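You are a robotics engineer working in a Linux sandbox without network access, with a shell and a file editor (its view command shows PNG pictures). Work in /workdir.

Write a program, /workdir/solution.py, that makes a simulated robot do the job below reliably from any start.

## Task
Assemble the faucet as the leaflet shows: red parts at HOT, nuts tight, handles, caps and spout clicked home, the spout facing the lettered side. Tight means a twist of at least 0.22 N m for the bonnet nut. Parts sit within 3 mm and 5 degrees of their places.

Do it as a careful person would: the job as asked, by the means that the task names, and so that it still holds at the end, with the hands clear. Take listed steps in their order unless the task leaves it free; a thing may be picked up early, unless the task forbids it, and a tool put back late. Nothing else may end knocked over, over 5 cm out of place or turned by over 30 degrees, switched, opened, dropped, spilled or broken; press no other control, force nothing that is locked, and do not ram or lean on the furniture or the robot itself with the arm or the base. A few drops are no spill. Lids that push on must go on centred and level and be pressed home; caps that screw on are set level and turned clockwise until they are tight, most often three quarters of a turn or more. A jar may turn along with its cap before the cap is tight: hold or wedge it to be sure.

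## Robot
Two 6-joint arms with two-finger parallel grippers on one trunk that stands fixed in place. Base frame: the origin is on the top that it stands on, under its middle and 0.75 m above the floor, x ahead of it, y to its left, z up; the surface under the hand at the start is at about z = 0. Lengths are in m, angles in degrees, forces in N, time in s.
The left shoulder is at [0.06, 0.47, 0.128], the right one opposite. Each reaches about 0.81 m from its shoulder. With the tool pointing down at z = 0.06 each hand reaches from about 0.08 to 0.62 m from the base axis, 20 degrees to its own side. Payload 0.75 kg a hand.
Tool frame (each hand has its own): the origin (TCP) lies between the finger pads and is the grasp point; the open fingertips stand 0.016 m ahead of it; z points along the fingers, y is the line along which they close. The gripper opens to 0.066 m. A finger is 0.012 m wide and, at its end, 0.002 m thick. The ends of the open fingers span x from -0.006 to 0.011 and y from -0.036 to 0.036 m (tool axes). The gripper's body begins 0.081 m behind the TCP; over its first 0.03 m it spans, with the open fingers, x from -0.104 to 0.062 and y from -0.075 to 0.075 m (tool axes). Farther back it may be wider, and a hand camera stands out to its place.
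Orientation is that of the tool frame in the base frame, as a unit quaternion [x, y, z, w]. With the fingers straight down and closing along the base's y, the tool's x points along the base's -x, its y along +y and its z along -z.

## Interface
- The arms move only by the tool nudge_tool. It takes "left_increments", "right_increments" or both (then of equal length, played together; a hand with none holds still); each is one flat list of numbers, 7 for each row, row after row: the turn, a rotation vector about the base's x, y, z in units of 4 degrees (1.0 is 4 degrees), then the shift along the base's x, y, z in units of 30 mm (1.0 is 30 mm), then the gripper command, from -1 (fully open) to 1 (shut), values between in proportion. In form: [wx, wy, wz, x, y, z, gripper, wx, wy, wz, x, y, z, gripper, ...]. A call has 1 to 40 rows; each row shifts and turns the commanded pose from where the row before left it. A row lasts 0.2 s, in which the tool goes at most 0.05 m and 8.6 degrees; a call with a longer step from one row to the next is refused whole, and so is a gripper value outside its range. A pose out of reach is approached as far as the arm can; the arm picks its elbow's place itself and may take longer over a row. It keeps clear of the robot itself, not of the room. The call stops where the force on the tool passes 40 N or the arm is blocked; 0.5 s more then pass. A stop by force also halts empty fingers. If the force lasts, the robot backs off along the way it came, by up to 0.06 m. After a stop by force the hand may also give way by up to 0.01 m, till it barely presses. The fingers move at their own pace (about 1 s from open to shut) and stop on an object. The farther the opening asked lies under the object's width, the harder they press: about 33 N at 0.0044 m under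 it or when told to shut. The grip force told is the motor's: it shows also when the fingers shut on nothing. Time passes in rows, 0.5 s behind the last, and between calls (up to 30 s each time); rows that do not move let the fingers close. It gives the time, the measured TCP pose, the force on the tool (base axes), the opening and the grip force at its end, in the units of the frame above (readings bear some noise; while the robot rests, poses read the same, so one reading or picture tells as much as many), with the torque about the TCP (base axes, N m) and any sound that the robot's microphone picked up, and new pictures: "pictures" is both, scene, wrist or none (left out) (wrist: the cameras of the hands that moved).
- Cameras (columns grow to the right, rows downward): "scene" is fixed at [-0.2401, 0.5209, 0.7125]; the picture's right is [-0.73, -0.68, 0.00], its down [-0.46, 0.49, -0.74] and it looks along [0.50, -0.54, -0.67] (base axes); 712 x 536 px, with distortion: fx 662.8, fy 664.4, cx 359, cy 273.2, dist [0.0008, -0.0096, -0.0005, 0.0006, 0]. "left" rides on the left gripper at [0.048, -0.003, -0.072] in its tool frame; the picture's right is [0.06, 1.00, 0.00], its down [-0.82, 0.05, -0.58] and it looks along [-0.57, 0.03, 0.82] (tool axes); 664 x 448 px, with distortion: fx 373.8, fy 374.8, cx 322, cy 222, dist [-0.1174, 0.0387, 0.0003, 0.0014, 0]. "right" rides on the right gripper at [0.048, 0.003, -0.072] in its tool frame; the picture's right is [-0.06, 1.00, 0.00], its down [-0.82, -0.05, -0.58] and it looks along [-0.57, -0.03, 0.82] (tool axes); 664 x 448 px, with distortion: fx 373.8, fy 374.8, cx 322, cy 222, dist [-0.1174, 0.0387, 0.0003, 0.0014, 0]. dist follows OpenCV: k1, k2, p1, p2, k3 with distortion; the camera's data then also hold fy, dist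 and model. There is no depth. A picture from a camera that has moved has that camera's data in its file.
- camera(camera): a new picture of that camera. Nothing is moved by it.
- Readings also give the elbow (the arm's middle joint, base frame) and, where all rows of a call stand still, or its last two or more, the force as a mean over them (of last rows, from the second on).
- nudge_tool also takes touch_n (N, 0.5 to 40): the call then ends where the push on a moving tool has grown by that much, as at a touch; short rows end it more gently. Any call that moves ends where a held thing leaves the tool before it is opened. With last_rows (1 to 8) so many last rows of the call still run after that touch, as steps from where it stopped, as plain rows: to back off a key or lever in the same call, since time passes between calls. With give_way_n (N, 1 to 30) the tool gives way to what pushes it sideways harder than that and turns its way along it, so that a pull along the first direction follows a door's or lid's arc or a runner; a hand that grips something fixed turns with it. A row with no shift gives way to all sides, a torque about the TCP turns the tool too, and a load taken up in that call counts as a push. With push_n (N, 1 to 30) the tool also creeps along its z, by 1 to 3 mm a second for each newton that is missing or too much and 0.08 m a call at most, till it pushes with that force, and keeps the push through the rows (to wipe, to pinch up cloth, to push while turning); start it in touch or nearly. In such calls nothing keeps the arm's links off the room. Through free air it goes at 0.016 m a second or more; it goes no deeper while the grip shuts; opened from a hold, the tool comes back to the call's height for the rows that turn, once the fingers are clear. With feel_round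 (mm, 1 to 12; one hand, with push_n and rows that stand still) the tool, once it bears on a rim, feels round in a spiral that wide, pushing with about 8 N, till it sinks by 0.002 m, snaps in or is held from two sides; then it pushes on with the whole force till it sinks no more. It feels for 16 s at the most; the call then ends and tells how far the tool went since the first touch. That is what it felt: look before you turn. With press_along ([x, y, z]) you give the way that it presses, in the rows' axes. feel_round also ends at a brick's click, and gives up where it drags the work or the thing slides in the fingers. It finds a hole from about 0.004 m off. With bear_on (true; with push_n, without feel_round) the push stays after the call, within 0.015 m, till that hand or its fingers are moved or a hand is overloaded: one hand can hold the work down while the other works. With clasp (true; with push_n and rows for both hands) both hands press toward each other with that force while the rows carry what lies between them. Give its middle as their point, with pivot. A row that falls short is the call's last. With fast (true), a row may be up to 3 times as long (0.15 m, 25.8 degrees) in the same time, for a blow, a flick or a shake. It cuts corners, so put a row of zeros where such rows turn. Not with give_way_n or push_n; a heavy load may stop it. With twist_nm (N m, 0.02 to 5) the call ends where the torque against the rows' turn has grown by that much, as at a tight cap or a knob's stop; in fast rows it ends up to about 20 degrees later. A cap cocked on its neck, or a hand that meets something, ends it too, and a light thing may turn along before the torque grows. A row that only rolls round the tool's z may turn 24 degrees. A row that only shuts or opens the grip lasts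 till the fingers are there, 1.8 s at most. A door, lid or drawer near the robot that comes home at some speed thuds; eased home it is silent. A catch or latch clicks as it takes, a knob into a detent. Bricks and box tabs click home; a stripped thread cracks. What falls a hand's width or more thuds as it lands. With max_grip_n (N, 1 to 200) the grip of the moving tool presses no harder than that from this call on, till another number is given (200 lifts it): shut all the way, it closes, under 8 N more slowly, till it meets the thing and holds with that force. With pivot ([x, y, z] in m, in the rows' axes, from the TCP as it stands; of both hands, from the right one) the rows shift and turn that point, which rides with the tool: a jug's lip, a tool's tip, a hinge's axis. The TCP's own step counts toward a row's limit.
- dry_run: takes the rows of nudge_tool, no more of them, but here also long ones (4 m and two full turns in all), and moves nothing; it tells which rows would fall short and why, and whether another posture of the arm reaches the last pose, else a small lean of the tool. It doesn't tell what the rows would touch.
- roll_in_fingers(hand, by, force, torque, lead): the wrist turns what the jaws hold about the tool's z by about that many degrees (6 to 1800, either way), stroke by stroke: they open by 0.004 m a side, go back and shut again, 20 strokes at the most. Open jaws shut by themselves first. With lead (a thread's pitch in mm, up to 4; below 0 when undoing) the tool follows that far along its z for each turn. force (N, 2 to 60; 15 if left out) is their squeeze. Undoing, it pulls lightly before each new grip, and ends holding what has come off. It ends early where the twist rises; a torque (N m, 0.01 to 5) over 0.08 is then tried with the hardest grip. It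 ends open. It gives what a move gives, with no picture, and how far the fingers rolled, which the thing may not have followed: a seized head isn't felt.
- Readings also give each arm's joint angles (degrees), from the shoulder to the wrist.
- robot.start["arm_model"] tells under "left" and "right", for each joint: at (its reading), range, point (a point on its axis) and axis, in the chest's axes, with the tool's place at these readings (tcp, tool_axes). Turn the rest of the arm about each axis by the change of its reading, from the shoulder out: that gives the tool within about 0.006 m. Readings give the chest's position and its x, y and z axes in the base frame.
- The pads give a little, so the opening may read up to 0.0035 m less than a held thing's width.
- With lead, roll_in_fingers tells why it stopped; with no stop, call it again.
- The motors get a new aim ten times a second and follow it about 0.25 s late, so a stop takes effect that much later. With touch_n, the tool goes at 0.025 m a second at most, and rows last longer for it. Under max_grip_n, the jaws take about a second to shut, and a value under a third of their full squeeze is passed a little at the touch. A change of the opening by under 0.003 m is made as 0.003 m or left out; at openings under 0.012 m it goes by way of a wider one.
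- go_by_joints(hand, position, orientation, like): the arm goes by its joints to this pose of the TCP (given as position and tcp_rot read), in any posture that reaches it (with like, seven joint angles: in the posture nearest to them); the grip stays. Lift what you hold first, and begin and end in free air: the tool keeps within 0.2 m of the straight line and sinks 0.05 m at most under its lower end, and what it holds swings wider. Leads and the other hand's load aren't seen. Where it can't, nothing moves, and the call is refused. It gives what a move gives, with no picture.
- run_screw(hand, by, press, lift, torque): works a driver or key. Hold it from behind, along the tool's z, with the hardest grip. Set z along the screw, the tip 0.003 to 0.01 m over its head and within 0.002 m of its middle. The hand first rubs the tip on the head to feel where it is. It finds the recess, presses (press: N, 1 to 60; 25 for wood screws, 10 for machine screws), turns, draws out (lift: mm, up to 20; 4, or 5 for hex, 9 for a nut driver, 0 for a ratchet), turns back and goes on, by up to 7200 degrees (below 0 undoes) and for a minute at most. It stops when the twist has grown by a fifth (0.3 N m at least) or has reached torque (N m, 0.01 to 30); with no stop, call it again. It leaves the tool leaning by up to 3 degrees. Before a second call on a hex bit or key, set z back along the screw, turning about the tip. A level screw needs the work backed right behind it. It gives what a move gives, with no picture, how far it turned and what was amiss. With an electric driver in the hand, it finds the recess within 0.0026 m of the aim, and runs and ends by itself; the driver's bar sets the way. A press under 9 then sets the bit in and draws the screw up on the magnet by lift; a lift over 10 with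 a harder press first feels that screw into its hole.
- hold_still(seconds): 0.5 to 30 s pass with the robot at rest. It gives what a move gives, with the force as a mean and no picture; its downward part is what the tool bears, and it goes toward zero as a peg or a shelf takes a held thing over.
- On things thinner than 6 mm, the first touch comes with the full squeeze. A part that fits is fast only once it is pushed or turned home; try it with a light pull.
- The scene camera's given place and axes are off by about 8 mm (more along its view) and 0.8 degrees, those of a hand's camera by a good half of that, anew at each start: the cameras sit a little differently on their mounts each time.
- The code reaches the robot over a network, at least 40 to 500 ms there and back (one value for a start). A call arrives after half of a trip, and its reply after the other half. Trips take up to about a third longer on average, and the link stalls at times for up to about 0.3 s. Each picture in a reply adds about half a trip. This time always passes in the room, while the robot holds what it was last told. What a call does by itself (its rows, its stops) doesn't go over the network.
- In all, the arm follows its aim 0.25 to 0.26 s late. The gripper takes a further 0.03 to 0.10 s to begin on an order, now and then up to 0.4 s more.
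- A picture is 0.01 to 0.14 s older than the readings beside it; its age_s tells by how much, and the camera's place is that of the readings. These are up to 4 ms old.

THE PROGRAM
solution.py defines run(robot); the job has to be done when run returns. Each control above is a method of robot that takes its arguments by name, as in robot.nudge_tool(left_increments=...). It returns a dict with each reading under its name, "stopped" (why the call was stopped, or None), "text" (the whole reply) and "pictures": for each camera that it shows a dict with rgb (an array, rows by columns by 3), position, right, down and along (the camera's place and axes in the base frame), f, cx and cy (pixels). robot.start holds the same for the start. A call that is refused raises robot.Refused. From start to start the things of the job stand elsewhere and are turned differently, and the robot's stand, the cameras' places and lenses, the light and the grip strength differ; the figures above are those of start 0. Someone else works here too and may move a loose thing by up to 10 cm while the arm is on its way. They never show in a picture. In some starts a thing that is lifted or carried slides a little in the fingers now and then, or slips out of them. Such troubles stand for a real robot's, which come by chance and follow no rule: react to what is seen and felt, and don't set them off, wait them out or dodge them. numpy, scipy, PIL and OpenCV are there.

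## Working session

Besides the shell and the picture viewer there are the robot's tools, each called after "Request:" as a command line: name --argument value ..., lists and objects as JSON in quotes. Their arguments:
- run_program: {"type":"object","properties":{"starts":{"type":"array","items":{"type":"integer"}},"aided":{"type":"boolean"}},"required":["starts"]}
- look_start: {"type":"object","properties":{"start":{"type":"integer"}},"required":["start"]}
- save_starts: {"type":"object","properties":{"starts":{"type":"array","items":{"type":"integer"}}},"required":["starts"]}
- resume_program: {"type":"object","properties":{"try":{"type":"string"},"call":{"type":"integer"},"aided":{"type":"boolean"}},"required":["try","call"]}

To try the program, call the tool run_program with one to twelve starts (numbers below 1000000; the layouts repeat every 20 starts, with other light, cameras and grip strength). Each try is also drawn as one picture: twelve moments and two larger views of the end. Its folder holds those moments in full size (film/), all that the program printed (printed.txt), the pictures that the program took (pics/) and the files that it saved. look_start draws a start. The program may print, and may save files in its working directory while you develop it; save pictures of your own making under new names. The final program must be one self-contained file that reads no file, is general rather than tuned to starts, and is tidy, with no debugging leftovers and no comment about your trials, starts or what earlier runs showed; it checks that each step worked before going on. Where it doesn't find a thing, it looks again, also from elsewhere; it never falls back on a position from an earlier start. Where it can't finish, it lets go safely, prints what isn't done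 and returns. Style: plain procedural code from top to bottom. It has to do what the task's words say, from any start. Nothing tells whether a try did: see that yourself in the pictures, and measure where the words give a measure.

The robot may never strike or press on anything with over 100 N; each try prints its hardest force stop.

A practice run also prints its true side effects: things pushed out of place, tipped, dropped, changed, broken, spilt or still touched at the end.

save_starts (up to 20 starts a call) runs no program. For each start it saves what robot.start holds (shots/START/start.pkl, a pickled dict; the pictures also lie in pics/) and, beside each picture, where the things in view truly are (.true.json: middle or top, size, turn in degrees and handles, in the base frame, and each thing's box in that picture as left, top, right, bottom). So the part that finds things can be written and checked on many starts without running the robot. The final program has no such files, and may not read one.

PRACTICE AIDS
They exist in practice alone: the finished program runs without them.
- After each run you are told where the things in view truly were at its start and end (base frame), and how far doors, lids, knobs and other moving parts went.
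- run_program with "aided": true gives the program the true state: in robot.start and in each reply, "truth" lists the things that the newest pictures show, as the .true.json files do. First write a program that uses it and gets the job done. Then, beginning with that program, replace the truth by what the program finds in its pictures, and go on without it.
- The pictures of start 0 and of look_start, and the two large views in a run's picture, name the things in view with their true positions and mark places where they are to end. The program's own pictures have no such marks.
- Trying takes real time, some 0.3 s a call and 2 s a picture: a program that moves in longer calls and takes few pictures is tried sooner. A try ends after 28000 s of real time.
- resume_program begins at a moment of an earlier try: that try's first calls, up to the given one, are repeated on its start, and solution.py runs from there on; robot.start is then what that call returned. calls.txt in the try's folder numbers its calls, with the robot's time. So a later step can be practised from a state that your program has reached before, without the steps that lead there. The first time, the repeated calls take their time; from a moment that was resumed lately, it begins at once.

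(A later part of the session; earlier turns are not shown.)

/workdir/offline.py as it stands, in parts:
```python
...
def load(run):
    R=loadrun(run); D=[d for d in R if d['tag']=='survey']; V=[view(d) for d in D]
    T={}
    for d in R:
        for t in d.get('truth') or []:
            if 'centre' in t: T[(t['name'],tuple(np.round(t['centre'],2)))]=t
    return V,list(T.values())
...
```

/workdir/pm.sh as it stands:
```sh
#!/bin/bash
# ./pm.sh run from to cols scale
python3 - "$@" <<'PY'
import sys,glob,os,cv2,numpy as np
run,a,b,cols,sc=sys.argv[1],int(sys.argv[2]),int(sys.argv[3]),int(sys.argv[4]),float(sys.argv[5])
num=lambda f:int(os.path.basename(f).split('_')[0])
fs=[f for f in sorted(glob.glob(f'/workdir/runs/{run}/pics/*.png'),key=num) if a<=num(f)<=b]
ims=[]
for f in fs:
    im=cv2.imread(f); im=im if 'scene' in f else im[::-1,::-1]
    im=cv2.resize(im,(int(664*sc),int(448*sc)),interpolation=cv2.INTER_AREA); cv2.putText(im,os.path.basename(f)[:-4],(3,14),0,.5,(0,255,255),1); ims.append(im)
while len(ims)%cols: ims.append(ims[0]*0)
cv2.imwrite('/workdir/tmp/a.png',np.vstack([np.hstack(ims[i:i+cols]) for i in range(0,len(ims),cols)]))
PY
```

```bash
cd /workdir; awk '$2>440 && $2<800' runs/047_start414/calls.txt | grep -v nudge_tool; ls runs/047_start414/pics | grep png | sort -n | awk -F_ '$1>225 && $1<380' | tr '\n' ' '; python3 - <<'E'
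import glob,pickle,numpy as np,sys
sys.path.insert(0,'/workdir')
for d in sorted(glob.glob('runs/04[0-4]_start*')):
    try:
        L=[]
        with open(d+'/log.pkl','rb') as f:
            while True:
                try: L.append(pickle.load(f))
                except EOFError: break
    except FileNotFoundError: continue
    P=[(r['n'],np.array(t['centre'][:2]),t['yaw']) for r in L if r.get('truth') for t in r['truth'] if t['name']=='faucet body']
    if len(P)<2: continue
    rolls=[r['n'] for r in L if r['call']=='roll_in_fingers']
    steps=[(b[0],round(np.linalg.norm(b[1]-a[1])*1e3),any(a[0]<n<=b[0] for n in rolls)) for a,b in zip(P,P[1:]) if np.linalg.norm(b[1]-a[1])>0.0035]
    print(d[5:],round(np.linalg.norm(P[-1][1]-P[0][1])*1e3),steps)
E
```

```text
235 473.5 s roll_in_fingers
246 502.1 s roll_in_fingers
256 536.3 s roll_in_fingers
266 587.6 s roll_in_fingers
283 635.1 s roll_in_fingers
291 681.5 s roll_in_fingers
307 713.7 s roll_in_fingers
314 733.8 s roll_in_fingers
322 747.9 s camera
258_left.png 267_left.png 297_left.png 308_left.png 310_left.png 312_left.png 335_left.png 351_left.png 359_left.png 361_left.png 363_scene.png 365_left.png 367_left.png 373_left.png 375_left.png 041_start200 0 []
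041_start201 0 []
041_start202 0 []
041_start203 0 []
041_start204 0 []
041_start205 0 []
041_start206 0 []
041_start207 0 []
041_start208 0 []
041_start209 0 []
041_start210 0 []
041_start211 0 []
042_start200 0 []
042_start201 0 []
042_start202 1 []
042_start203 0 []
042_start204 0 []
042_start205 0 []
042_start206 0 []
042_start207 0 []
042_start208 0 []
042_start209 0 []
042_start210 0 []
042_start211 0 []
043_start212 2 []
043_start213 7 [(889, 6, True)]
043_start214 3 []
043_start215 6 []
043_start216 16 [(303, 4, True), (456, 11, True)]
043_start217 3 []
043_start218 2 []
043_start219 1 []
043_start221 4 []
043_start226 0 []
043_start227 5 [(373, 5, True)]
043_start231 1 []
044_start240 4 []
044_start242 1 []
044_start243 1 [(430, 4, True)]
044_start244 0 []
044_start245 1 []
044_start248 1 [(386, 4, True)]
044_start249 6 [(379, 6, True)]
044_start250 2 []
044_start253 4 []
044_start257 4 [(302, 5, True)]
044_start261 0 []
044_start267 4 [(242, 4, True), (389, 4, True)]
```

```bash
cd /workdir; ./pm.sh 047_start414 215 365 5 0.45; grep -E "rolled|roll_in|  body |\] body" runs/043_start216/dev.txt | sed -n '1,60p' | cut -c1-220 | awk -F'[][ ]' '$2>225 && $2<460'
```

```text
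[232 t406] body 0.63 111 marks 50 69 [-0.9  -0.99 -0.01  0.    0.03  0.41]
[235 t428] rolled 180.0 3 [-0.31 -0.69  1.77 -1.01  0.15  0.46] F[-0.7 -1.4 -0.5] M[ 0.09 -0.03 -0.01] w57.0 g0.0
[244 t456] rolled 180.0 3 [-0.44  0.22 -3.23 -0.71  0.02  0.64] F[-0.2 -0.9 -0.5] M[ 0.08 -0.03  0.02] w56.7 g0.1
[247 t490] rolled 180.0 4 [ -2.48  -0.41 -14.79   0.89  -0.34  -2.53] F[-1.4 -2.3 -1.1] M[ 0.05 -0.06  0.04] w65.8 g0.0
[251 t495] body 0.68 111 marks 49 68 [-0.9  -0.2  -0.01  0.    0.03  0.71]
[256 t519] rolled 180.0 3 [-0.49  0.67  3.74 -0.68  0.2   0.48] F[-1.5 -2.1 -0.1] M[0.   0.02 0.03] w57.0 g0.0
[269 t550] rolled 180.0 3 [ -2.55   0.51  -8.52  -1.06  -0.23 -87.82] F[-0.4 -1.3  0.7] M[-0.01 -0.05  0.02] w55.6 g0.0
[274 t608] rolled 180.0 4 [  0.59   1.28 -15.75   2.26  -1.17 -11.16] F[-1.7 -2.5 -1. ] M[ 0.03 -0.04  0.01] w66.1 g0.1
[278 t613] body 0.67 112 marks 50 69 [-1.3  -0.42 -0.01  0.01  0.03  0.3 ]
[285 t659]    >> roll_in_fingers the force on the tool changed by as much as was asked; the commanded pose is now the measu None
[285 t659] rolled 140.0 2 [ -0.07  -1.23 -13.32   0.29   0.3  -38.69] F[-1.5 -3.4 -2. ] M[ 0.05 -0.07  0.03] w65.8 g0.1
[289 t665] body 0.69 110 marks 50 68 [ 0.21 -0.18 -0.    0.01  0.03 -0.05]
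[296 t686]    >> roll_in_fingers the twist at the wrist rose to the torque asked for None
[296 t686] rolled 12.0 2 [ -3.08  -1.52   0.41  -0.6    0.44 -30.21] F[ 0.7 -0.1  0. ] M[-0.07 -0.01 -0.03] w57.0 g0.0
[300 t691] body 0.68 111 marks 51 68 [-0.29 -0.19 -0.    0.01  0.03 -0.07]
[303 t716]    >> roll_in_fingers the grip shut on nothing None
[303 t716] rolled 61.0 2 [-25.38   5.38  -7.19  -1.54  -0.32 -72.28] F[-0.7 -2.  -0.7] M[0.05 0.02 0.02] w0.0 g25.7
[307 t724] body 0.67 110 marks 49 68 [ 0.57 -3.31 -0.01  0.    0.03  0.05]
[310 t756]    >> roll_in_fingers the grip shut on nothing None
[310 t756] rolled 63.0 3 [-22.46   3.09  -4.06  -2.36   0.07 -61.21] F[-2.4 -2.8 -1.3] M[ 0.1   0.03 -0.04] w0.0 g19.9
[314 t764] body 0.69 114 marks 52 71 [ 1.83  0.28 -0.01  0.01  0.02 -0.92]
[317 t780]    >> roll_in_fingers the twist at the wrist rose to the torque asked for None
[317 t780] rolled 12.0 2 [  0.3    0.69   3.09  -0.68   0.   -23.41] F[1.6 1.6 0.4] M[-0.08  0.04  0.  ] w57.0 g0.1
[321 t786] body 0.68 111 marks 51 68 [-0.08  0.22 -0.01  0.    0.02  0.07]
[323 t802]    >> roll_in_fingers the twist at the wrist rose to the torque asked for None
[323 t802] rolled 4.0 2 [  0.7    0.4    2.86  -0.82   0.36 -23.43] F[1.1 2.8 1. ] M[-0.1   0.05  0.02] w57.0 g0.0
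[329 t813] body 0.66 126 marks 68 84 [1.77 0.81 0.01 0.01 0.01 0.71]
[367 t893] body 0.54 125 marks 66 106 [-0.43 -0.12 -0.04 -0.01 -0.    0.13]
[420 t946] body 0.75 159 marks 53 72 [ 0.02 -0.58  0.04 -0.    0.02 -0.85]
[423 t967] rolled 180.0 3 [ 0.17  0.76  1.55 -1.09  1.25  0.67] F[-1.7 -0.4  0. ] M[-0.02 -0.02  0.01] w57.4 g0.1
[428 t990] rolled 180.0 3 [-1.12 -0.59 -3.56  0.13 -0.96  1.24] F[-0.2  0.  -1.7] M[ 0.04 -0.01  0.  ] w57.4 g0.1
[433 t1013] rolled 180.0 3 [ 0.12  0.89 -0.01 -0.46  1.17  1.03] F[0.  0.6 0.1] M[-0.09  0.05  0.01] w57.4 g0.1
[437 t1018] body 0.79 159 marks 60 72 [-0.69 -0.13  0.02  0.    0.01  0.01]
[440 t1039] rolled 180.0 3 [ 1.5   1.45 -2.11 -0.72  0.87  0.74] F[0.4 0.2 0.9] M[-0.1   0.08  0.02] w56.3 g0.0
[445 t1063] rolled 180.0 3 [-0.13 -0.05 -3.32  0.92 -0.91  0.51] F[-0.8 -0.3 -1. ] M[ 0.09 -0.11 -0.02] w57.0 g0.1
[449 t1086] rolled 180.0 3 [ 0.19  0.53  1.17 -0.59  1.35  0.57] F[-0.8 -0.8  0.3] M[-0.04  0.02  0.05] w57.4 g0.0
[453 t1090] body 0.81 156 marks 59 72 [ 0.03  0.06  0.01  0.02  0.01 -0.1 ]
[456 t1131]    >> roll_in_fingers the grip shut on nothing None
[456 t1131] rolled 140.0 3 [11.5  10.2   0.72  0.09  0.25  1.08] F[0.3 0.9 1. ] M[ 0.    0.02 -0.01] w0.0 g26.2
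```

View /workdir/tmp/a.png

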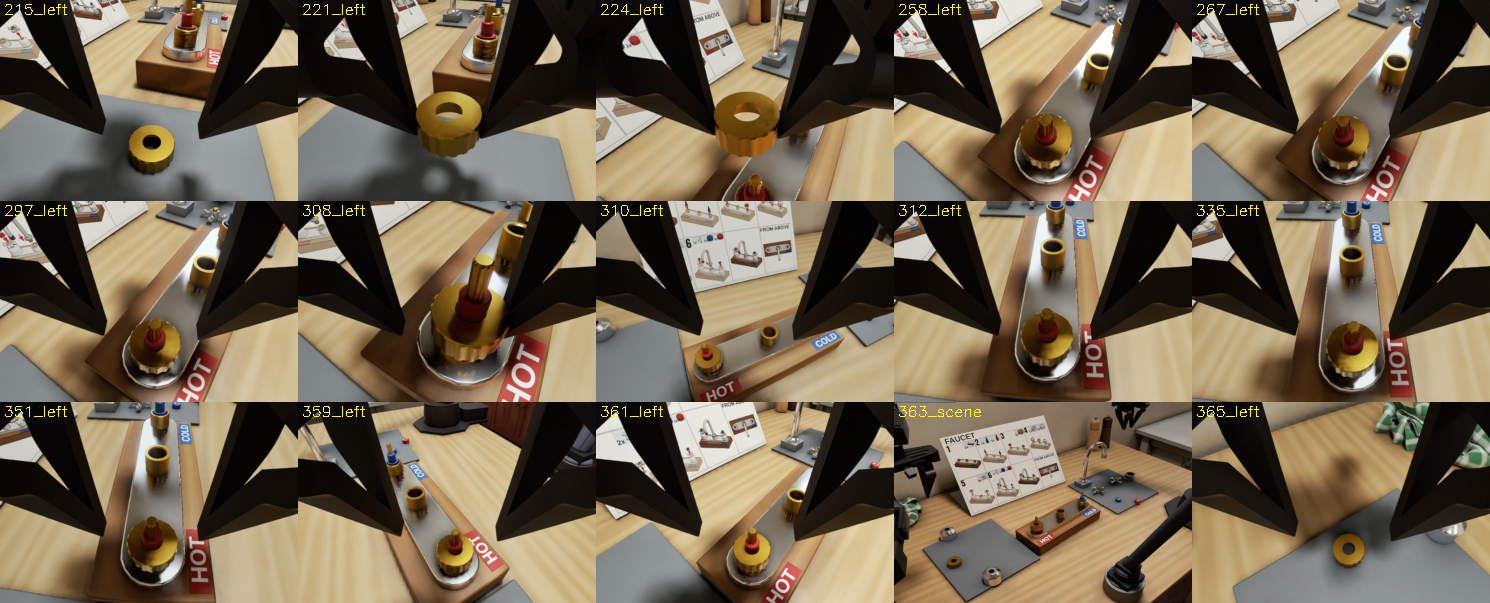

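Request:
run_program --starts '[504,506,508,511,512,515,518,519,501,503,509,514]'

```text
start 504: the program ran to its end; ended at 1841 s after 1163 calls; force stops 0; side effects: none; picture: runs/048_start504/film.png
truly, at the start (base frame, m): faucet body middle [0.324, -0.067, 0.04], turned -84.0 degrees; hot valve middle [0.365, 0.147, 0.035], turned 60.0 degrees; bell cover middle [0.43, 0.15, 0.026], turned -90.0 degrees; cold valve middle [0.466, 0.209, 0.035], turned -62.0 degrees; bell cover middle [0.408, 0.22, 0.026], turned -166.0 degrees; spout sleeve middle [0.219, -0.385, 0.018], turned 110.0 degrees; bonnet nut middle [0.312, 0.228, 0.016], turned 49.0 degrees; cross handle middle [0.311, -0.302, 0.021], turned -12.0 degrees; hot index cap middle [0.274, -0.382, 0.015], turned -83.0 degrees; bonnet nut middle [0.297, 0.32, 0.016], turned -74.0 degrees; cross handle middle [0.382, -0.387, 0.021], turned 79.0 degrees; cold index cap middle [0.213, -0.326, 0.011], turned -101.0 degrees; gooseneck spout middle [0.446, -0.352, 0.104], turned 7.0 degrees; faucet valve board middle [0.345, 0.22, 0.004], turned -90.0 degrees; faucet leaflet middle [0.615, -0.07, 0.133], turned -90.0 degrees; checked towel middle [0.641, 0.404, 0.019], its own corners [[0.602, 0.506, 0.001], [0.548, 0.411, 0.001], [0.719, 0.351, 0.01], [0.722, 0.385, 0.001]], 22% lying open
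truly, at the end (base frame, m): faucet body middle [0.322, -0.071, 0.04], turned -85.0 degrees; bell cover middle [0.312, 0.031, 0.074], turned -104.0 degrees; bell cover middle [0.331, -0.172, 0.074], turned 50.0 degrees; spout sleeve middle [0.322, -0.071, 0.068], turned 49.0 degrees; cross handle middle [0.313, 0.03, 0.109], turned 95.0 degrees; hot index cap middle [0.313, 0.03, 0.125], turned -100.0 degrees; cross handle middle [0.332, -0.172, 0.109], turned -175.0 degrees; cold index cap middle [0.332, -0.172, 0.125], turned -176.0 degrees; gooseneck spout middle [0.276, -0.075, 0.155], turned -85.0 degrees; faucet trim board middle [0.359, -0.387, 0.015], turned -83.0 degrees; faucet valve board middle [0.344, 0.22, 0.004], turned -90.0 degrees; checked towel middle [0.641, 0.404, 0.019], its own corners [[0.602, 0.506, 0.001], [0.548, 0.411, 0.001], [0.719, 0.351, 0.01], [0.722, 0.385, 0.001]], 22% lying open; faucet leaflet middle [0.615, -0.07, 0.133], turned -90.0 degrees

start 506: the program ran to its end; ended at 2022 s after 1114 calls; force stops 0; side effects: none; picture: runs/048_start506/film.png
truly, at the start (base frame, m): faucet body middle [0.321, 0.036, 0.04], turned -89.0 degrees; hot valve middle [0.329, 0.414, 0.035], turned 99.0 degrees; bell cover middle [0.439, 0.446, 0.026], turned -114.0 degrees; cold valve middle [0.416, 0.331, 0.035], turned -164.0 degrees; bell cover middle [0.245, 0.389, 0.026], turned -49.0 degrees; spout sleeve middle [0.289, -0.39, 0.02], turned 112.0 degrees; bonnet nut middle [0.309, 0.236, 0.016], turned 91.0 degrees; cross handle middle [0.356, -0.216, 0.021], turned -93.0 degrees; hot index cap middle [0.196, -0.225, 0.007], turned -20.0 degrees; bonnet nut middle [0.333, 0.291, 0.016], turned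 83.0 degrees; cross handle middle [0.352, -0.311, 0.021], turned -93.0 degrees; cold index cap middle [0.284, -0.206, 0.015], turned 131.0 degrees; gooseneck spout middle [0.444, -0.266, 0.104], turned -3.0 degrees; faucet leaflet middle [0.601, 0.031, 0.133], turned -90.0 degrees; faucet valve board middle [0.344, 0.33, 0.004], turned -88.0 degrees; faucet trim board middle [0.353, -0.286, 0.015], turned -93.0 degrees
truly, at the end (base frame, m): faucet body middle [0.321, 0.032, 0.04], turned -88.0 degrees; bell cover middle [0.319, 0.133, 0.074], turned 159.0 degrees; bell cover middle [0.324, -0.07, 0.074], turned -132.0 degrees; spout sleeve middle [0.322, 0.031, 0.068], turned -172.0 degrees; cross handle middle [0.324, -0.07, 0.109], turned 91.0 degrees; hot index cap middle [0.318, 0.133, 0.125], turned 87.0 degrees; cross handle middle [0.318, 0.133, 0.109], turned 92.0 degrees; cold index cap middle [0.324, -0.07, 0.125], turned 180.0 degrees; gooseneck spout middle [0.275, 0.031, 0.155], turned -89.0 degrees; faucet valve board middle [0.344, 0.33, 0.004], turned -88.0 degrees; faucet trim board middle [0.352, -0.286, 0.015], turned -93.0 degrees; checked towel middle [0.641, 0.504, 0.019], its own corners [[0.602, 0.606, 0.001], [0.549, 0.511, 0.001], [0.719, 0.451, 0.01], [0.722, 0.485, 0.001]], 22% lying open

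start 508: the program ran to its end; ended at 1813 s after 1196 calls; force stops 0; side effects: none; picture: runs/048_start508/film.png
truly, at the start (base frame, m): faucet body middle [0.31, -0.07, 0.04], turned -90.0 degrees; hot valve middle [0.328, 0.277, 0.035], turned -10.0 degrees; bell cover middle [0.267, 0.263, 0.026], turned 41.0 degrees; cold valve middle [0.415, 0.298, 0.035], turned -112.0 degrees; bell cover middle [0.245, 0.177, 0.026], turned 87.0 degrees; spout sleeve middle [0.23, -0.483, 0.017], turned -177.0 degrees; bonnet nut middle [0.365, 0.129, 0.016], turned 107.0 degrees; cross handle middle [0.299, -0.275, 0.021], turned 148.0 degrees; hot index cap middle [0.275, -0.389, 0.015], turned 95.0 degrees; bonnet nut middle [0.356, 0.201, 0.016], turned 25.0 degrees; cross handle middle [0.365, -0.479, 0.021], turned 12.0 degrees; cold index cap middle [0.232, -0.302, 0.012], turned 83.0 degrees; gooseneck spout middle [0.456, -0.352, 0.104], turned -3.0 degrees; faucet valve board middle [0.345, 0.22, 0.004], turned -90.0 degrees; faucet leaflet middle [0.614, -0.122, 0.133], turned -90.0 degrees; faucet trim board middle [0.365, -0.372, 0.015], turned -93.0 degrees
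truly, at the end (base frame, m): faucet body middle [0.308, -0.07, 0.04], turned -90.0 degrees; hot valve middle [0.309, 0.032, 0.083], turned 20.0 degrees; bell cover middle [0.308, -0.172, 0.074], turned -72.0 degrees; cold valve middle [0.307, -0.171, 0.083], turned 116.0 degrees; bell cover middle [0.308, 0.033, 0.074], turned 119.0 degrees; spout sleeve middle [0.308, -0.07, 0.068], turned 93.0 degrees; bonnet nut middle [0.308, -0.171, 0.073], turned -6.0 degrees; cross handle middle [0.308, -0.171, 0.109], turned 87.0 degrees; hot index cap middle [0.309, 0.032, 0.125], turned 66.0 degrees; cross handle middle [0.309, 0.032, 0.109], turned 89.0 degrees; cold index cap middle [0.308, -0.171, 0.125], turned 88.0 degrees; gooseneck spout middle [0.262, -0.069, 0.155], turned -91.0 degrees; faucet trim board middle [0.363, -0.373, 0.015], turned -93.0 degrees; faucet valve board middle [0.345, 0.22, 0.004], turned -90.0 degrees; faucet leaflet middle [0.614, -0.122, 0.133], turned -90.0 degrees; checked towel middle [0.641, 0.404, 0.019], its own corners [[0.602, 0.506, 0.001], [0.549, 0.411, 0.001], [0.719, 0.351, 0.01], [0.722, 0.385, 0.001]], 22% lying open

start 511: the program ran to its end; ended at 2006 s after 971 calls; force stops 0; side effects: none; picture: runs/048_start511/film.png
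truly, at the start (base frame, m): faucet body middle [0.31, -0.12, 0.04], turned -90.0 degrees; hot valve middle [0.338, 0.035, 0.028], turned -156.0 degrees; bell cover middle [0.408, 0.073, 0.026], turned 83.0 degrees; cold valve middle [0.238, 0.243, 0.035], turned 144.0 degrees; bell cover middle [0.239, 0.074, 0.026], turned -145.0 degrees; spout sleeve middle [0.205, -0.528, 0.017], turned 176.0 degrees; bonnet nut middle [0.313, 0.105, 0.016], turned -8.0 degrees; cross handle middle [0.366, -0.36, 0.021], turned 89.0 degrees; hot index cap middle [0.3, -0.416, 0.015], turned 179.0 degrees; bonnet nut middle [0.343, 0.243, 0.016], turned 153.0 degrees; cross handle middle [0.358, -0.483, 0.021], turned -77.0 degrees; cold index cap middle [0.225, -0.335, 0.015], turned 135.0 degrees; gooseneck spout middle [0.435, -0.385, 0.104], turned 0.0 degrees; faucet valve board middle [0.338, 0.174, 0.004], turned -87.0 degrees; faucet leaflet middle [0.614, -0.049, 0.133], turned -91.0 degrees; faucet trim board middle [0.345, -0.41, 0.015], turned -90.0 degrees
truly, at the end (base frame, m): faucet body middle [0.305, -0.129, 0.04], turned -87.0 degrees; hot valve middle [0.3, -0.028, 0.083], turned 111.0 degrees; bell cover middle [0.3, -0.028, 0.074], turned 54.0 degrees; cold valve middle [0.311, -0.23, 0.083], turned -34.0 degrees; bell cover middle [0.311, -0.23, 0.074], turned -155.0 degrees; spout sleeve middle [0.305, -0.129, 0.068], turned -47.0 degrees; cross handle middle [0.311, -0.23, 0.109], turned 3.0 degrees; hot index cap middle [0.3, -0.028, 0.125], turned -86.0 degrees; bonnet nut middle [0.311, -0.23, 0.073], turned -108.0 degrees; cross handle middle [0.3, -0.028, 0.109], turned 3.0 degrees; cold index cap middle [0.311, -0.23, 0.125], turned 150.0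 degrees; gooseneck spout middle [0.259, -0.131, 0.155], turned -87.0 degrees; faucet trim board middle [0.343, -0.41, 0.015], turned -90.0 degrees; faucet valve board middle [0.338, 0.174, 0.004], turned -87.0 degrees; checked towel middle [0.641, 0.354, 0.019], its own corners [[0.602, 0.456, 0.001], [0.549, 0.361, 0.001], [0.719, 0.301, 0.01], [0.722, 0.335, 0.001]], 22% lying open

start 512: the program ran to its end; ended at 1718 s after 836 calls; force stops 0; side effects: none; picture: runs/048_start512/film.png
truly, at the start (base frame, m): faucet body middle [0.31, -0.07, 0.04], turned -90.0 degrees; hot valve middle [0.435, 0.237, 0.035], turned 136.0 degrees; bell cover middle [0.415, 0.11, 0.026], turned -123.0 degrees; cold valve middle [0.239, 0.276, 0.035], turned -119.0 degrees; bell cover middle [0.4, 0.325, 0.026], turned -12.0 degrees; spout sleeve middle [0.247, -0.414, 0.02], turned -89.0 degrees; bonnet nut middle [0.33, 0.112, 0.016], turned 27.0 degrees; cross handle middle [0.33, -0.288, 0.021], turned -89.0 degrees; hot index cap middle [0.261, -0.36, 0.015], turned -133.0 degrees; bonnet nut middle [0.333, 0.275, 0.016], turned 114.0 degrees; cross handle middle [0.336, -0.405, 0.021], turned 12.0 degrees; gooseneck spout middle [0.42, -0.332, 0.104], turned 1.0 degrees; faucet valve board middle [0.345, 0.22, 0.004], turned -90.0 degrees; faucet trim board middle [0.331, -0.358, 0.015], turned -89.0 degrees; faucet leaflet middle [0.603, 0.004, 0.133], turned -92.0 degrees
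truly, at the end (base frame, m): faucet body middle [0.309, -0.07, 0.04], turned -90.0 degrees; bell cover middle [0.31, 0.031, 0.074], turned -155.0 degrees; bell cover middle [0.308, -0.172, 0.074], turned -14.0 degrees; spout sleeve middle [0.308, -0.07, 0.068], turned -47.0 degrees; cross handle middle [0.308, -0.172, 0.109], turned -180.0 degrees; hot index cap middle [0.31, 0.031, 0.125], turned -165.0 degrees; cross handle middle [0.31, 0.031, 0.109], turned -2.0 degrees; cold index cap middle [0.308, -0.172, 0.125], turned -90.0 degrees; gooseneck spout middle [0.262, -0.07, 0.155], turned -90.0 degrees; faucet trim board middle [0.33, -0.358, 0.015], turned -89.0 degrees; faucet valve board middle [0.345, 0.22, 0.004], turned -90.0 degrees; checked towel middle [0.641, 0.404, 0.019], its own corners [[0.602, 0.506, 0.001], [0.549, 0.411, 0.001], [0.719, 0.351, 0.01], [0.722, 0.385, 0.001]], 22% lying open

start 515: the program ran to its end; ended at 1696 s after 828 calls; force stops 0; side effects: none; picture: runs/048_start515/film.png
truly, at the start (base frame, m): faucet body middle [0.26, -0.12, 0.04], turned -90.0 degrees; hot valve middle [0.396, 0.111, 0.035], turned -101.0 degrees; bell cover middle [0.238, 0.271, 0.026], turned -172.0 degrees; cold valve middle [0.261, 0.033, 0.029], turned -126.0 degrees; bell cover middle [0.436, 0.223, 0.023], turned -56.0 degrees; spout sleeve middle [0.252, -0.523, 0.02], turned -80.0 degrees; bonnet nut middle [0.346, 0.103, 0.016], turned -18.0 degrees; cross handle middle [0.306, -0.331, 0.021], turned 65.0 degrees; hot index cap middle [0.177, -0.396, 0.015], turned 168.0 degrees; bonnet nut middle [0.346, 0.188, 0.016], turned 150.0 degrees; cross handle middle [0.278, -0.426, 0.021], turned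 -140.0 degrees; cold index cap middle [0.212, -0.311, 0.015], turned 3.0 degrees; gooseneck spout middle [0.392, -0.405, 0.104], turned -3.0 degrees; faucet valve board middle [0.295, 0.17, 0.004], turned -90.0 degrees; faucet leaflet middle [0.582, -0.169, 0.133], turned -90.0 degrees; faucet trim board middle [0.301, -0.425, 0.015], turned -93.0 degrees
truly, at the end (base frame, m): faucet body middle [0.259, -0.124, 0.04], turned -88.0 degrees; bell cover middle [0.263, -0.225, 0.074], turned -36.0 degrees; bell cover middle [0.256, -0.022, 0.074], turned -129.0 degrees; spout sleeve middle [0.259, -0.124, 0.068], turned 25.0 degrees; cross handle middle [0.256, -0.022, 0.109], turned 91.0 degrees; hot index cap middle [0.256, -0.022, 0.125], turned 94.0 degrees; cross handle middle [0.262, -0.226, 0.109], turned -179.0 degrees; cold index cap middle [0.262, -0.226, 0.125], turned -54.0 degrees; gooseneck spout middle [0.212, -0.125, 0.155], turned -89.0 degrees; faucet trim board middle [0.301, -0.425, 0.015], turned -93.0 degrees; faucet valve board middle [0.295, 0.17, 0.004], turned -90.0 degrees; faucet leaflet middle [0.582, -0.169, 0.133], turned -90.0 degrees; checked towel middle [0.591, 0.354, 0.019], its own corners [[0.552, 0.456, 0.001], [0.498, 0.361, 0.001], [0.669, 0.301, 0.01], [0.672, 0.335, 0.001]], 22% lying open

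start 518: the program ran to its end; ended at 1965 s after 1029 calls; force stops 0; side effects: none; picture: runs/048_start518/film.png
truly, at the start (base frame, m): faucet body middle [0.31, -0.07, 0.04], turned -90.0 degrees; hot valve middle [0.255, 0.283, 0.035], turned -171.0 degrees; bell cover middle [0.261, 0.178, 0.026], turned 162.0 degrees; cold valve middle [0.339, 0.225, 0.035], turned 84.0 degrees; bell cover middle [0.318, 0.294, 0.026], turned 3.0 degrees; spout sleeve middle [0.251, -0.443, 0.02], turned -54.0 degrees; bonnet nut middle [0.376, 0.148, 0.016], turned -31.0 degrees; cross handle middle [0.332, -0.315, 0.021], turned -89.0 degrees; hot index cap middle [0.256, -0.341, 0.015], turned -92.0 degrees; bonnet nut middle [0.387, 0.319, 0.016], turned -126.0 degrees; cross handle middle [0.328, -0.472, 0.021], turned 67.0 degrees; gooseneck spout middle [0.431, -0.337, 0.104], turned -2.0 degrees; faucet valve board middle [0.357, 0.223, 0.004], turned -85.0 degrees; faucet leaflet middle [0.615, -0.07, 0.133], turned -90.0 degrees; faucet trim board middle [0.34, -0.359, 0.015], turned -92.0 degrees
truly, at the end (base frame, m): faucet body middle [0.311, -0.071, 0.04], turned -90.0 degrees; bell cover middle [0.312, 0.031, 0.074], turned 116.0 degrees; bell cover middle [0.311, -0.173, 0.074], turned -139.0 degrees; spout sleeve middle [0.311, -0.071, 0.068], turned 89.0 degrees; cross handle middle [0.311, -0.173, 0.109], turned -91.0 degrees; hot index cap middle [0.312, 0.031, 0.125], turned -161.0 degrees; cross handle middle [0.312, 0.031, 0.109], turned 179.0 degrees; cold index cap middle [0.311, -0.173, 0.125], turned 120.0 degrees; gooseneck spout middle [0.265, -0.071, 0.155], turned -89.0 degrees; faucet trim board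 middle [0.339, -0.359, 0.015], turned -91.0 degrees; faucet valve board middle [0.357, 0.223, 0.004], turned -85.0 degrees; checked towel middle [0.641, 0.404, 0.019], its own corners [[0.602, 0.506, 0.001], [0.549, 0.411, 0.001], [0.719, 0.351, 0.01], [0.722, 0.385, 0.001]], 22% lying open; faucet leaflet middle [0.615, -0.07, 0.133], turned -90.0 degrees

start 519: the program ran to its end; ended at 1750 s after 990 calls; force stops 0; side effects: none; picture: runs/048_start519/film.png
truly, at the start (base frame, m): faucet body middle [0.31, 0.03, 0.04], turned -90.0 degrees; hot valve middle [0.444, 0.344, 0.035], turned 85.0 degrees; bell cover middle [0.4, 0.25, 0.026], turned -120.0 degrees; cold valve middle [0.227, 0.335, 0.035], turned 100.0 degrees; bell cover middle [0.487, 0.287, 0.023], turned 82.0 degrees; spout sleeve middle [0.407, -0.37, 0.02], turned 37.0 degrees; bonnet nut middle [0.315, 0.219, 0.016], turned 139.0 degrees; cross handle middle [0.346, -0.196, 0.021], turned -90.0 degrees; hot index cap middle [0.185, -0.264, 0.007], turned 100.0 degrees; bonnet nut middle [0.341, 0.41, 0.016], turned 164.0 degrees; cross handle middle [0.346, -0.291, 0.021], turned -90.0 degrees; cold index cap middle [0.225, -0.159, 0.015], turned 139.0 degrees; gooseneck spout middle [0.436, -0.241, 0.104], turned 0.0 degrees; faucet valve board middle [0.345, 0.32, 0.004], turned -90.0 degrees; faucet trim board middle [0.346, -0.266, 0.015], turned -90.0 degrees
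truly, at the end (base frame, m): faucet body middle [0.314, 0.025, 0.04], turned -94.0 degrees; bell cover middle [0.32, 0.126, 0.074], turned 158.0 degrees; bell cover middle [0.308, -0.078, 0.074], turned 25.0 degrees; spout sleeve middle [0.314, 0.025, 0.068], turned 79.0 degrees; cross handle middle [0.32, 0.126, 0.109], turned -3.0 degrees; hot index cap middle [0.32, 0.126, 0.125], turned -33.0 degrees; cross handle middle [0.308, -0.077, 0.109], turned -4.0 degrees; cold index cap middle [0.308, -0.077, 0.125], turned 123.0 degrees; gooseneck spout middle [0.268, 0.028, 0.155], turned -94.0 degrees; faucet valve board middle [0.345, 0.32, 0.004], turned -90.0 degrees; faucet trim board middle [0.346, -0.266, 0.015], turned -90.0 degrees; checked towel middle [0.641, 0.504, 0.019], its own corners [[0.602, 0.606, 0.001], [0.549, 0.511, 0.001], [0.719, 0.451, 0.01], [0.722, 0.485, 0.001]], 22% lying open

start 501: the program ran to its end; ended at 1791 s after 823 calls; force stops 0; side effects: none; picture: runs/048_start501/film.png
truly, at the start (base frame, m): faucet body middle [0.31, -0.07, 0.04], turned -90.0 degrees; hot valve middle [0.453, 0.306, 0.035], turned 9.0 degrees; bell cover middle [0.47, 0.236, 0.026], turned -138.0 degrees; cold valve middle [0.422, 0.052, 0.01], turned 2.0 degrees; bell cover middle [0.269, 0.139, 0.026], turned -177.0 degrees; spout sleeve middle [0.223, -0.451, 0.02], turned -1.0 degrees; bonnet nut middle [0.365, 0.204, 0.016], turned -24.0 degrees; cross handle middle [0.361, -0.294, 0.021], turned -97.0 degrees; hot index cap middle [0.231, -0.378, 0.015], turned -86.0 degrees; bonnet nut middle [0.321, 0.289, 0.016], turned -7.0 degrees; cross handle middle [0.327, -0.44, 0.021], turned 83.0 degrees;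 cold index cap middle [0.277, -0.278, 0.015], turned -97.0 degrees; gooseneck spout middle [0.444, -0.351, 0.104], turned -7.0 degrees; faucet valve board middle [0.345, 0.223, 0.004], turned -90.0 degrees; faucet leaflet middle [0.621, -0.035, 0.133], turned -91.0 degrees; faucet trim board middle [0.352, -0.363, 0.015], turned -97.0 degrees
truly, at the end (base frame, m): faucet body middle [0.308, -0.069, 0.04], turned -90.0 degrees; hot valve middle [0.308, 0.032, 0.083], turned -22.0 degrees; bell cover middle [0.308, 0.032, 0.074], turned -170.0 degrees; bell cover middle [0.309, -0.17, 0.074], turned 80.0 degrees; spout sleeve middle [0.308, -0.07, 0.068], turned -90.0 degrees; cross handle middle [0.309, -0.171, 0.109], turned 178.0 degrees; hot index cap middle [0.308, 0.032, 0.125], turned 47.0 degrees; cross handle middle [0.308, 0.032, 0.109], turned 88.0 degrees; cold index cap middle [0.309, -0.171, 0.125], turned -88.0 degrees; gooseneck spout middle [0.262, -0.068, 0.155], turned -91.0 degrees; faucet trim board middle [0.35, -0.364, 0.015], turned -97.0 degrees; faucet valve board middle [0.345, 0.223, 0.004], turned -90.0 degrees; checked towel middle [0.641, 0.404, 0.019], its own corners [[0.602, 0.506, 0.001], [0.549, 0.411, 0.001], [0.719, 0.351, 0.01], [0.722, 0.385, 0.001]], 22% lying open

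start 503: the program ran to its end; ended at 2058 s after 989 calls; force stops 0; side effects: none; picture: runs/048_start503/film.png
truly, at the start (base frame, m): faucet body middle [0.31, -0.07, 0.04], turned -90.0 degrees; hot valve middle [0.502, 0.258, 0.01], turned -85.0 degrees; bell cover middle [0.284, 0.311, 0.026], turned 87.0 degrees; cold valve middle [0.282, 0.113, 0.035], turned 105.0 degrees; bell cover middle [0.433, 0.12, 0.026], turned -78.0 degrees; spout sleeve middle [0.3, -0.475, 0.02], turned -70.0 degrees; bonnet nut middle [0.346, 0.121, 0.016], turned 141.0 degrees; cross handle middle [0.335, -0.302, 0.021], turned 116.0 degrees; hot index cap middle [0.198, -0.341, 0.007], turned -135.0 degrees; bonnet nut middle [0.332, 0.235, 0.016], turned -85.0 degrees; cross handle middle [0.354, -0.407, 0.021], turned 2.0 degrees; cold index cap middle [0.196, -0.246, 0.007], turned -136.0 degrees; gooseneck spout middle [0.448, -0.333, 0.104], turned 0.0 degrees; faucet valve board middle [0.332, 0.23, 0.004], turned -85.0 degrees; faucet trim board middle [0.358, -0.357, 0.015], turned -90.0 degrees; faucet leaflet middle [0.625, -0.048, 0.133], turned -92.0 degrees
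truly, at the end (base frame, m): faucet body middle [0.31, -0.07, 0.04], turned -90.0 degrees; bell cover middle [0.31, -0.172, 0.074], turned -79.0 degrees; cold valve middle [0.31, -0.172, 0.083], turned -1.0 degrees; bell cover middle [0.31, 0.031, 0.074], turned -108.0 degrees; spout sleeve middle [0.309, -0.07, 0.068], turned 2.0 degrees; cross handle middle [0.31, 0.032, 0.109], turned 89.0 degrees; hot index cap middle [0.31, 0.032, 0.125], turned -135.0 degrees; cross handle middle [0.31, -0.172, 0.109], turned 91.0 degrees; cold index cap middle [0.31, -0.172, 0.125], turned -1.0 degrees; gooseneck spout middle [0.264, -0.071, 0.155], turned -89.0 degrees; faucet trim board middle [0.358, -0.357, 0.015], turned -90.0 degrees; faucet valve board middle [0.332, 0.23, 0.004], turned -85.0 degrees; checked towel middle [0.641, 0.404, 0.019], its own corners [[0.602, 0.506, 0.001], [0.548, 0.408, 0.001], [0.719, 0.351, 0.01], [0.722, 0.385, 0.001]], 22% lying open

start 509: the program ran to its end; ended at 3319 s after 1374 calls; force stops 0; side effects: none; picture: runs/048_start509/film.png
truly, at the start (base frame, m): faucet body middle [0.31, -0.07, 0.04], turned -90.0 degrees; hot valve middle [0.37, 0.246, 0.035], turned -177.0 degrees; bell cover middle [0.455, 0.123, 0.026], turned 77.0 degrees; cold valve middle [0.392, 0.178, 0.035], turned 152.0 degrees; bell cover middle [0.206, 0.276, 0.024], turned 98.0 degrees; spout sleeve middle [0.272, -0.459, 0.02], turned -45.0 degrees; bonnet nut middle [0.304, 0.179, 0.016], turned 173.0 degrees; cross handle middle [0.297, -0.275, 0.021], turned -42.0 degrees; hot index cap middle [0.259, -0.343, 0.015], turned -94.0 degrees; bonnet nut middle [0.358, 0.335, 0.016], turned -144.0 degrees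; cross handle middle [0.354, -0.443, 0.021], turned 155.0 degrees; cold index cap middle [0.19, -0.251, 0.007], turned -168.0 degrees; gooseneck spout middle [0.434, -0.347, 0.104], turned -4.0 degrees; faucet valve board middle [0.345, 0.22, 0.004], turned -90.0 degrees; faucet leaflet middle [0.612, -0.103, 0.133], turned -87.0 degrees; faucet trim board middle [0.343, -0.365, 0.015], turned -94.0 degrees
truly, at the end (base frame, m): faucet body middle [0.309, -0.071, 0.04], turned -91.0 degrees; bell cover middle [0.308, -0.172, 0.074], turned -29.0 degrees; bell cover middle [0.31, 0.031, 0.074], turned 160.0 degrees; spout sleeve middle [0.309, -0.071, 0.068], turned 38.0 degrees; cross handle middle [0.31, 0.031, 0.109], turned -1.0 degrees; hot index cap middle [0.31, 0.031, 0.125], turned -27.0 degrees; cross handle middle [0.307, -0.172, 0.109], turned -1.0 degrees; cold index cap middle [0.307, -0.172, 0.125], turned 65.0 degrees; gooseneck spout middle [0.489, -0.273, 0.026], turned 175.0 degrees; faucet trim board middle [0.342, -0.365, 0.015], turned -94.0 degrees; faucet valve board middle [0.345, 0.22, 0.004], turned -90.0 degrees; checked towel middle [0.641, 0.404, 0.019], its own corners [[0.602, 0.506, 0.001], [0.549, 0.411, 0.001], [0.719, 0.351, 0.01], [0.722, 0.385, 0.001]], 22% lying open; faucet leaflet middle [0.629, -0.1, 0.133], turned -83.0 degrees
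Stopped, because no hand can take the spout as it lies.
Not done: spout (middle).

start 514: the program ran to its end; ended at 2023 s after 1012 calls; force stops 0; side effects: none; picture: runs/048_start514/film.png
truly, at the start (base frame, m): faucet body middle [0.31, -0.07, 0.04], turned -90.0 degrees; hot valve middle [0.243, 0.106, 0.035], turned 34.0 degrees; bell cover middle [0.466, 0.263, 0.026], turned 61.0 degrees; cold valve middle [0.296, 0.085, 0.029], turned -37.0 degrees; bell cover middle [0.229, 0.248, 0.026], turned 177.0 degrees; spout sleeve middle [0.368, -0.487, 0.02], turned 57.0 degrees; bonnet nut middle [0.312, 0.169, 0.016], turned -58.0 degrees; cross handle middle [0.367, -0.299, 0.021], turned 3.0 degrees; hot index cap middle [0.231, -0.36, 0.015], turned -15.0 degrees; bonnet nut middle [0.343, 0.302, 0.016], turned -48.0 degrees; cross handle middle [0.377, -0.411, 0.021], turned 2.0 degrees; cold index cap middle [0.281, -0.313, 0.015], turned -137.0 degrees; gooseneck spout middle [0.446, -0.344, 0.104], turned 0.0 degrees; faucet valve board middle [0.34, 0.224, 0.004], turned -88.0 degrees; faucet trim board middle [0.356, -0.368, 0.015], turned -90.0 degrees; faucet leaflet middle [0.619, -0.059, 0.133], turned -92.0 degrees
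truly, at the end (base frame, m): faucet body middle [0.307, -0.068, 0.04], turned -89.0 degrees; bell cover middle [0.306, 0.034, 0.074], turned 10.0 degrees; bell cover middle [0.309, -0.169, 0.074], turned 63.0 degrees; spout sleeve middle [0.307, -0.068, 0.068], turned -141.0 degrees; cross handle middle [0.305, 0.034, 0.109], turned 0.0 degrees; hot index cap middle [0.305, 0.034, 0.125], turned -85.0 degrees; cross handle middle [0.309, -0.169, 0.109], turned -178.0 degrees; cold index cap middle [0.309, -0.169, 0.125], turned -161.0 degrees; gooseneck spout middle [0.261, -0.068, 0.155], turned -90.0 degrees; faucet trim board middle [0.354, -0.369, 0.015], turned -90.0 degrees; faucet valve board middle [0.34, 0.224, 0.004], turned -88.0 degrees; checked towel middle [0.641, 0.404, 0.019], its own corners [[0.602, 0.506, 0.001], [0.549, 0.411, 0.001], [0.719, 0.351, 0.01], [0.722, 0.385, 0.001]], 22% lying open
```

```bash
cd /workdir; md5sum solution.py bak/final4.py; ls runs/048_start509/pics | grep png | sort -n | awk -F_ '$1>880' | tr '\n' ' '; ls runs/048_start509/film
```

```text
8d0cbe4e5ec2bc89d9e2f4cabc4ad951  solution.py
8d0cbe4e5ec2bc89d9e2f4cabc4ad951  bak/final4.py
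885_right.png 887_right.png 896_right.png 898_right.png 904_right.png 907_right.png 915_right.png 917_right.png 926_right.png 928_right.png 957_right.png 959_right.png 961_scene.png 963_right.png 965_right.png 971_right.png 974_scene.png 976_right.png 978_right.png 980_right.png 982_scene.png 984_right.png 986_right.png 988_right.png 990_right.png 992_right.png 994_right.png 996_right.png 998_right.png 1000_right.png 1002_right.png 1004_right.png 1007_scene.png 1009_right.png 1011_right.png 1013_right.png 1015_right.png 1017_right.png 1019_scene.png 1021_right.png 1023_right.png 1025_right.png 1027_right.png 1029_right.png 1031_right.png 1033_right.png 1035_right.png 1037_right.png 1039_scene.png 1041_right.png 1043_right.png 1045_right.png 1047_right.png 1049_right.png 1051_right.png 1053_right.png 1055_right.png 1057_right.png 1059_right.png 1061_right.png 1063_right.png 1065_right.png 1067_right.png 1069_right.png 1072_right.png 1074_right.png 1076_right.png 1079_left.png 1081_left.png 1083_left.png 1085_left.png 1087_left.png 1089_left.png 1092_right.png 1094_right.png 1096_right.png 1098_right.png 1100_right.png 1102_right.png 1105_left.png 1107_left.png 1110_left.png 1113_right.png 1115_right.png 1117_right.png 1119_right.png 1121_right.png 1123_right.png 1125_right.png 1127_right.png 1129_right.png 1133_left.png 1135_left.png 1137_left.png 1139_left.png 1141_left.png 1143_left.png 1145_left.png 1148_right.png 1150_right.png 1152_right.png 1154_right.png 1156_right.png 1158_right.png 1160_right.png 1162_right.png 1164_right.png 1166_right.png 1168_right.png 1170_right.png 1172_right.png 1175_right.png 1177_right.png 1179_right.png 1181_right.png 1183_right.png 1185_right.png 1187_right.png 1189_right.png 1191_right.png 1193_scene.png 1195_right.png 1197_right.png 1199_right.png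 1201_scene.png 1203_right.png 1205_right.png 1207_right.png 1209_right.png 1211_right.png 1213_right.png 1215_right.png 1217_right.png 1219_right.png 1221_right.png 1223_right.png 1231_scene.png 1233_right.png 1235_right.png 1237_right.png 1239_scene.png 1241_right.png 1243_right.png 1245_right.png 1247_right.png 1249_right.png 1251_right.png 1253_right.png 1255_right.png 1257_right.png 1259_right.png 1261_right.png 1263_scene.png 1265_right.png 1267_right.png 1269_right.png 1271_right.png 1273_right.png 1275_right.png 1277_right.png 1279_right.png 1281_right.png 1283_right.png 1285_right.png 1287_right.png 1289_right.png 1291_right.png 1293_right.png 1295_right.png 1297_right.png 1299_right.png 1302_left.png 1304_left.png 1306_left.png 1309_left.png 1311_left.png 1313_left.png 1316_right.png 1318_right.png 1320_right.png 1322_right.png 1324_right.png 1326_right.png 1329_left.png 1331_left.png 1333_left.png 1336_right.png 1338_right.png 1340_right.png 1342_right.png 1344_right.png 1346_right.png 1349_left.png 1352_left.png 1354_left.png 1356_left.png 1358_left.png 1360_left.png 1362_left.png 1365_right.png 1367_right.png 1369_right.png 1371_right.png 1373_right.png 1375_right.png 1377_right.png 1379_right.png 1381_right.png 1383_right.png 1385_right.png 1387_right.png 1389_right.png 1391_right.png 1393_right.png 1395_right.png 1398_right.png 1400_right.png 1402_right.png 1404_right.png 1406_right.png 1408_right.png 1410_scene.png 1412_right.png 1414_right.png 1416_right.png 1418_scene.png 1420_right.png 1422_right.png 1424_right.png 1426_right.png 1428_right.png 1430_right.png 1432_right.png 1434_right.png 1436_right.png 00_0s.png
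01_144s.png
02_249s.png
03_594s.png
04_957s.png
05_1249s.png
06_1586s.png
07_1891s.png
08_2350s.png
09_2591s.png
10_2989s.png
11_3319s.png
```

View /workdir/runs/048_start509/film.png

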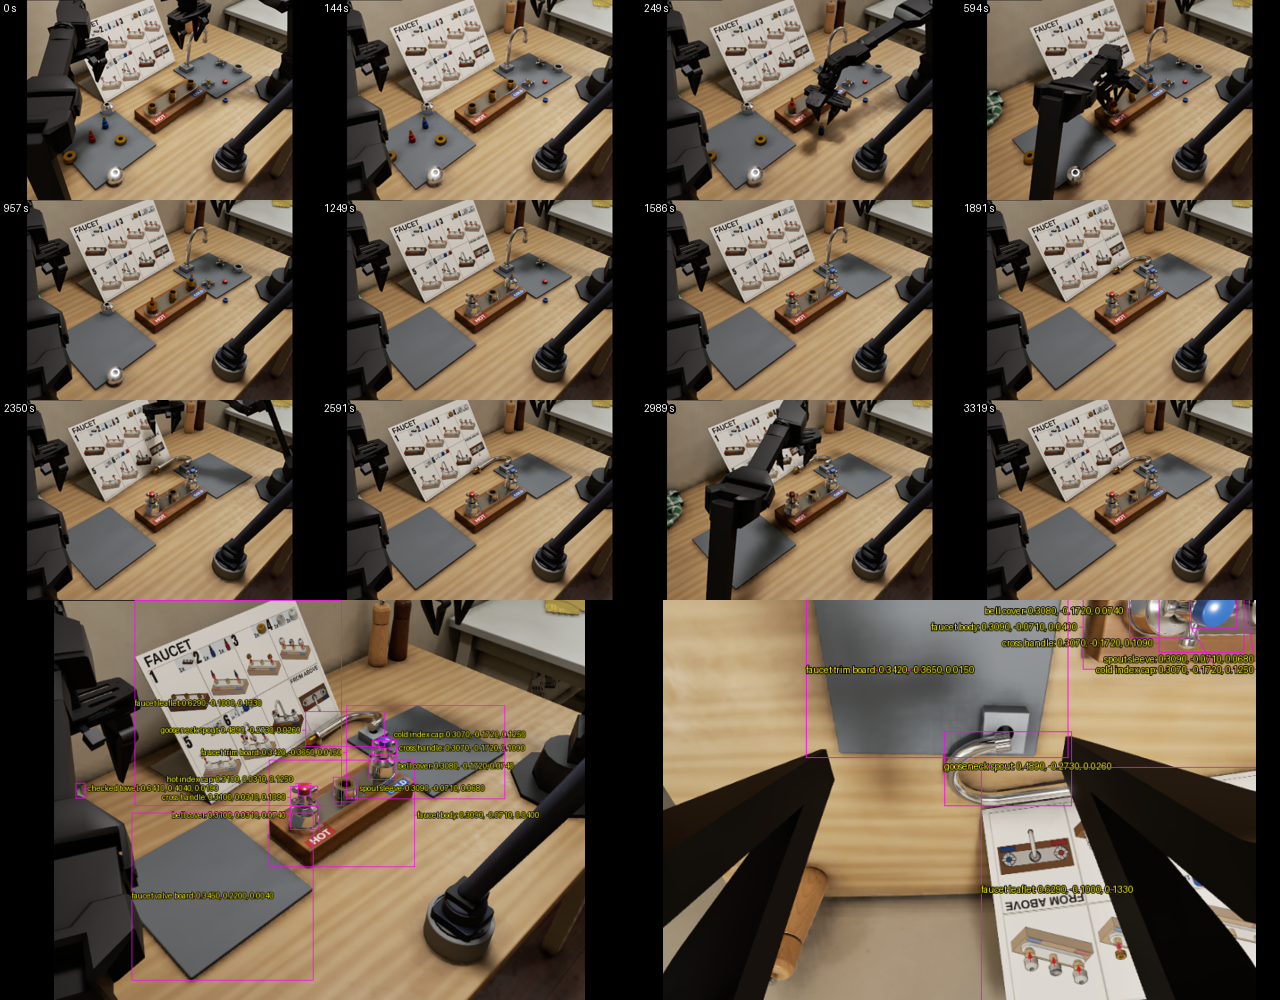

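```bash
cd /workdir; ./pm.sh 048_start509 961 1017 6 0.4; cp tmp/a.png tmp/b.png; ./pm.sh 048_start509 1203 1261 6 0.4
```

```text
(no output)
```

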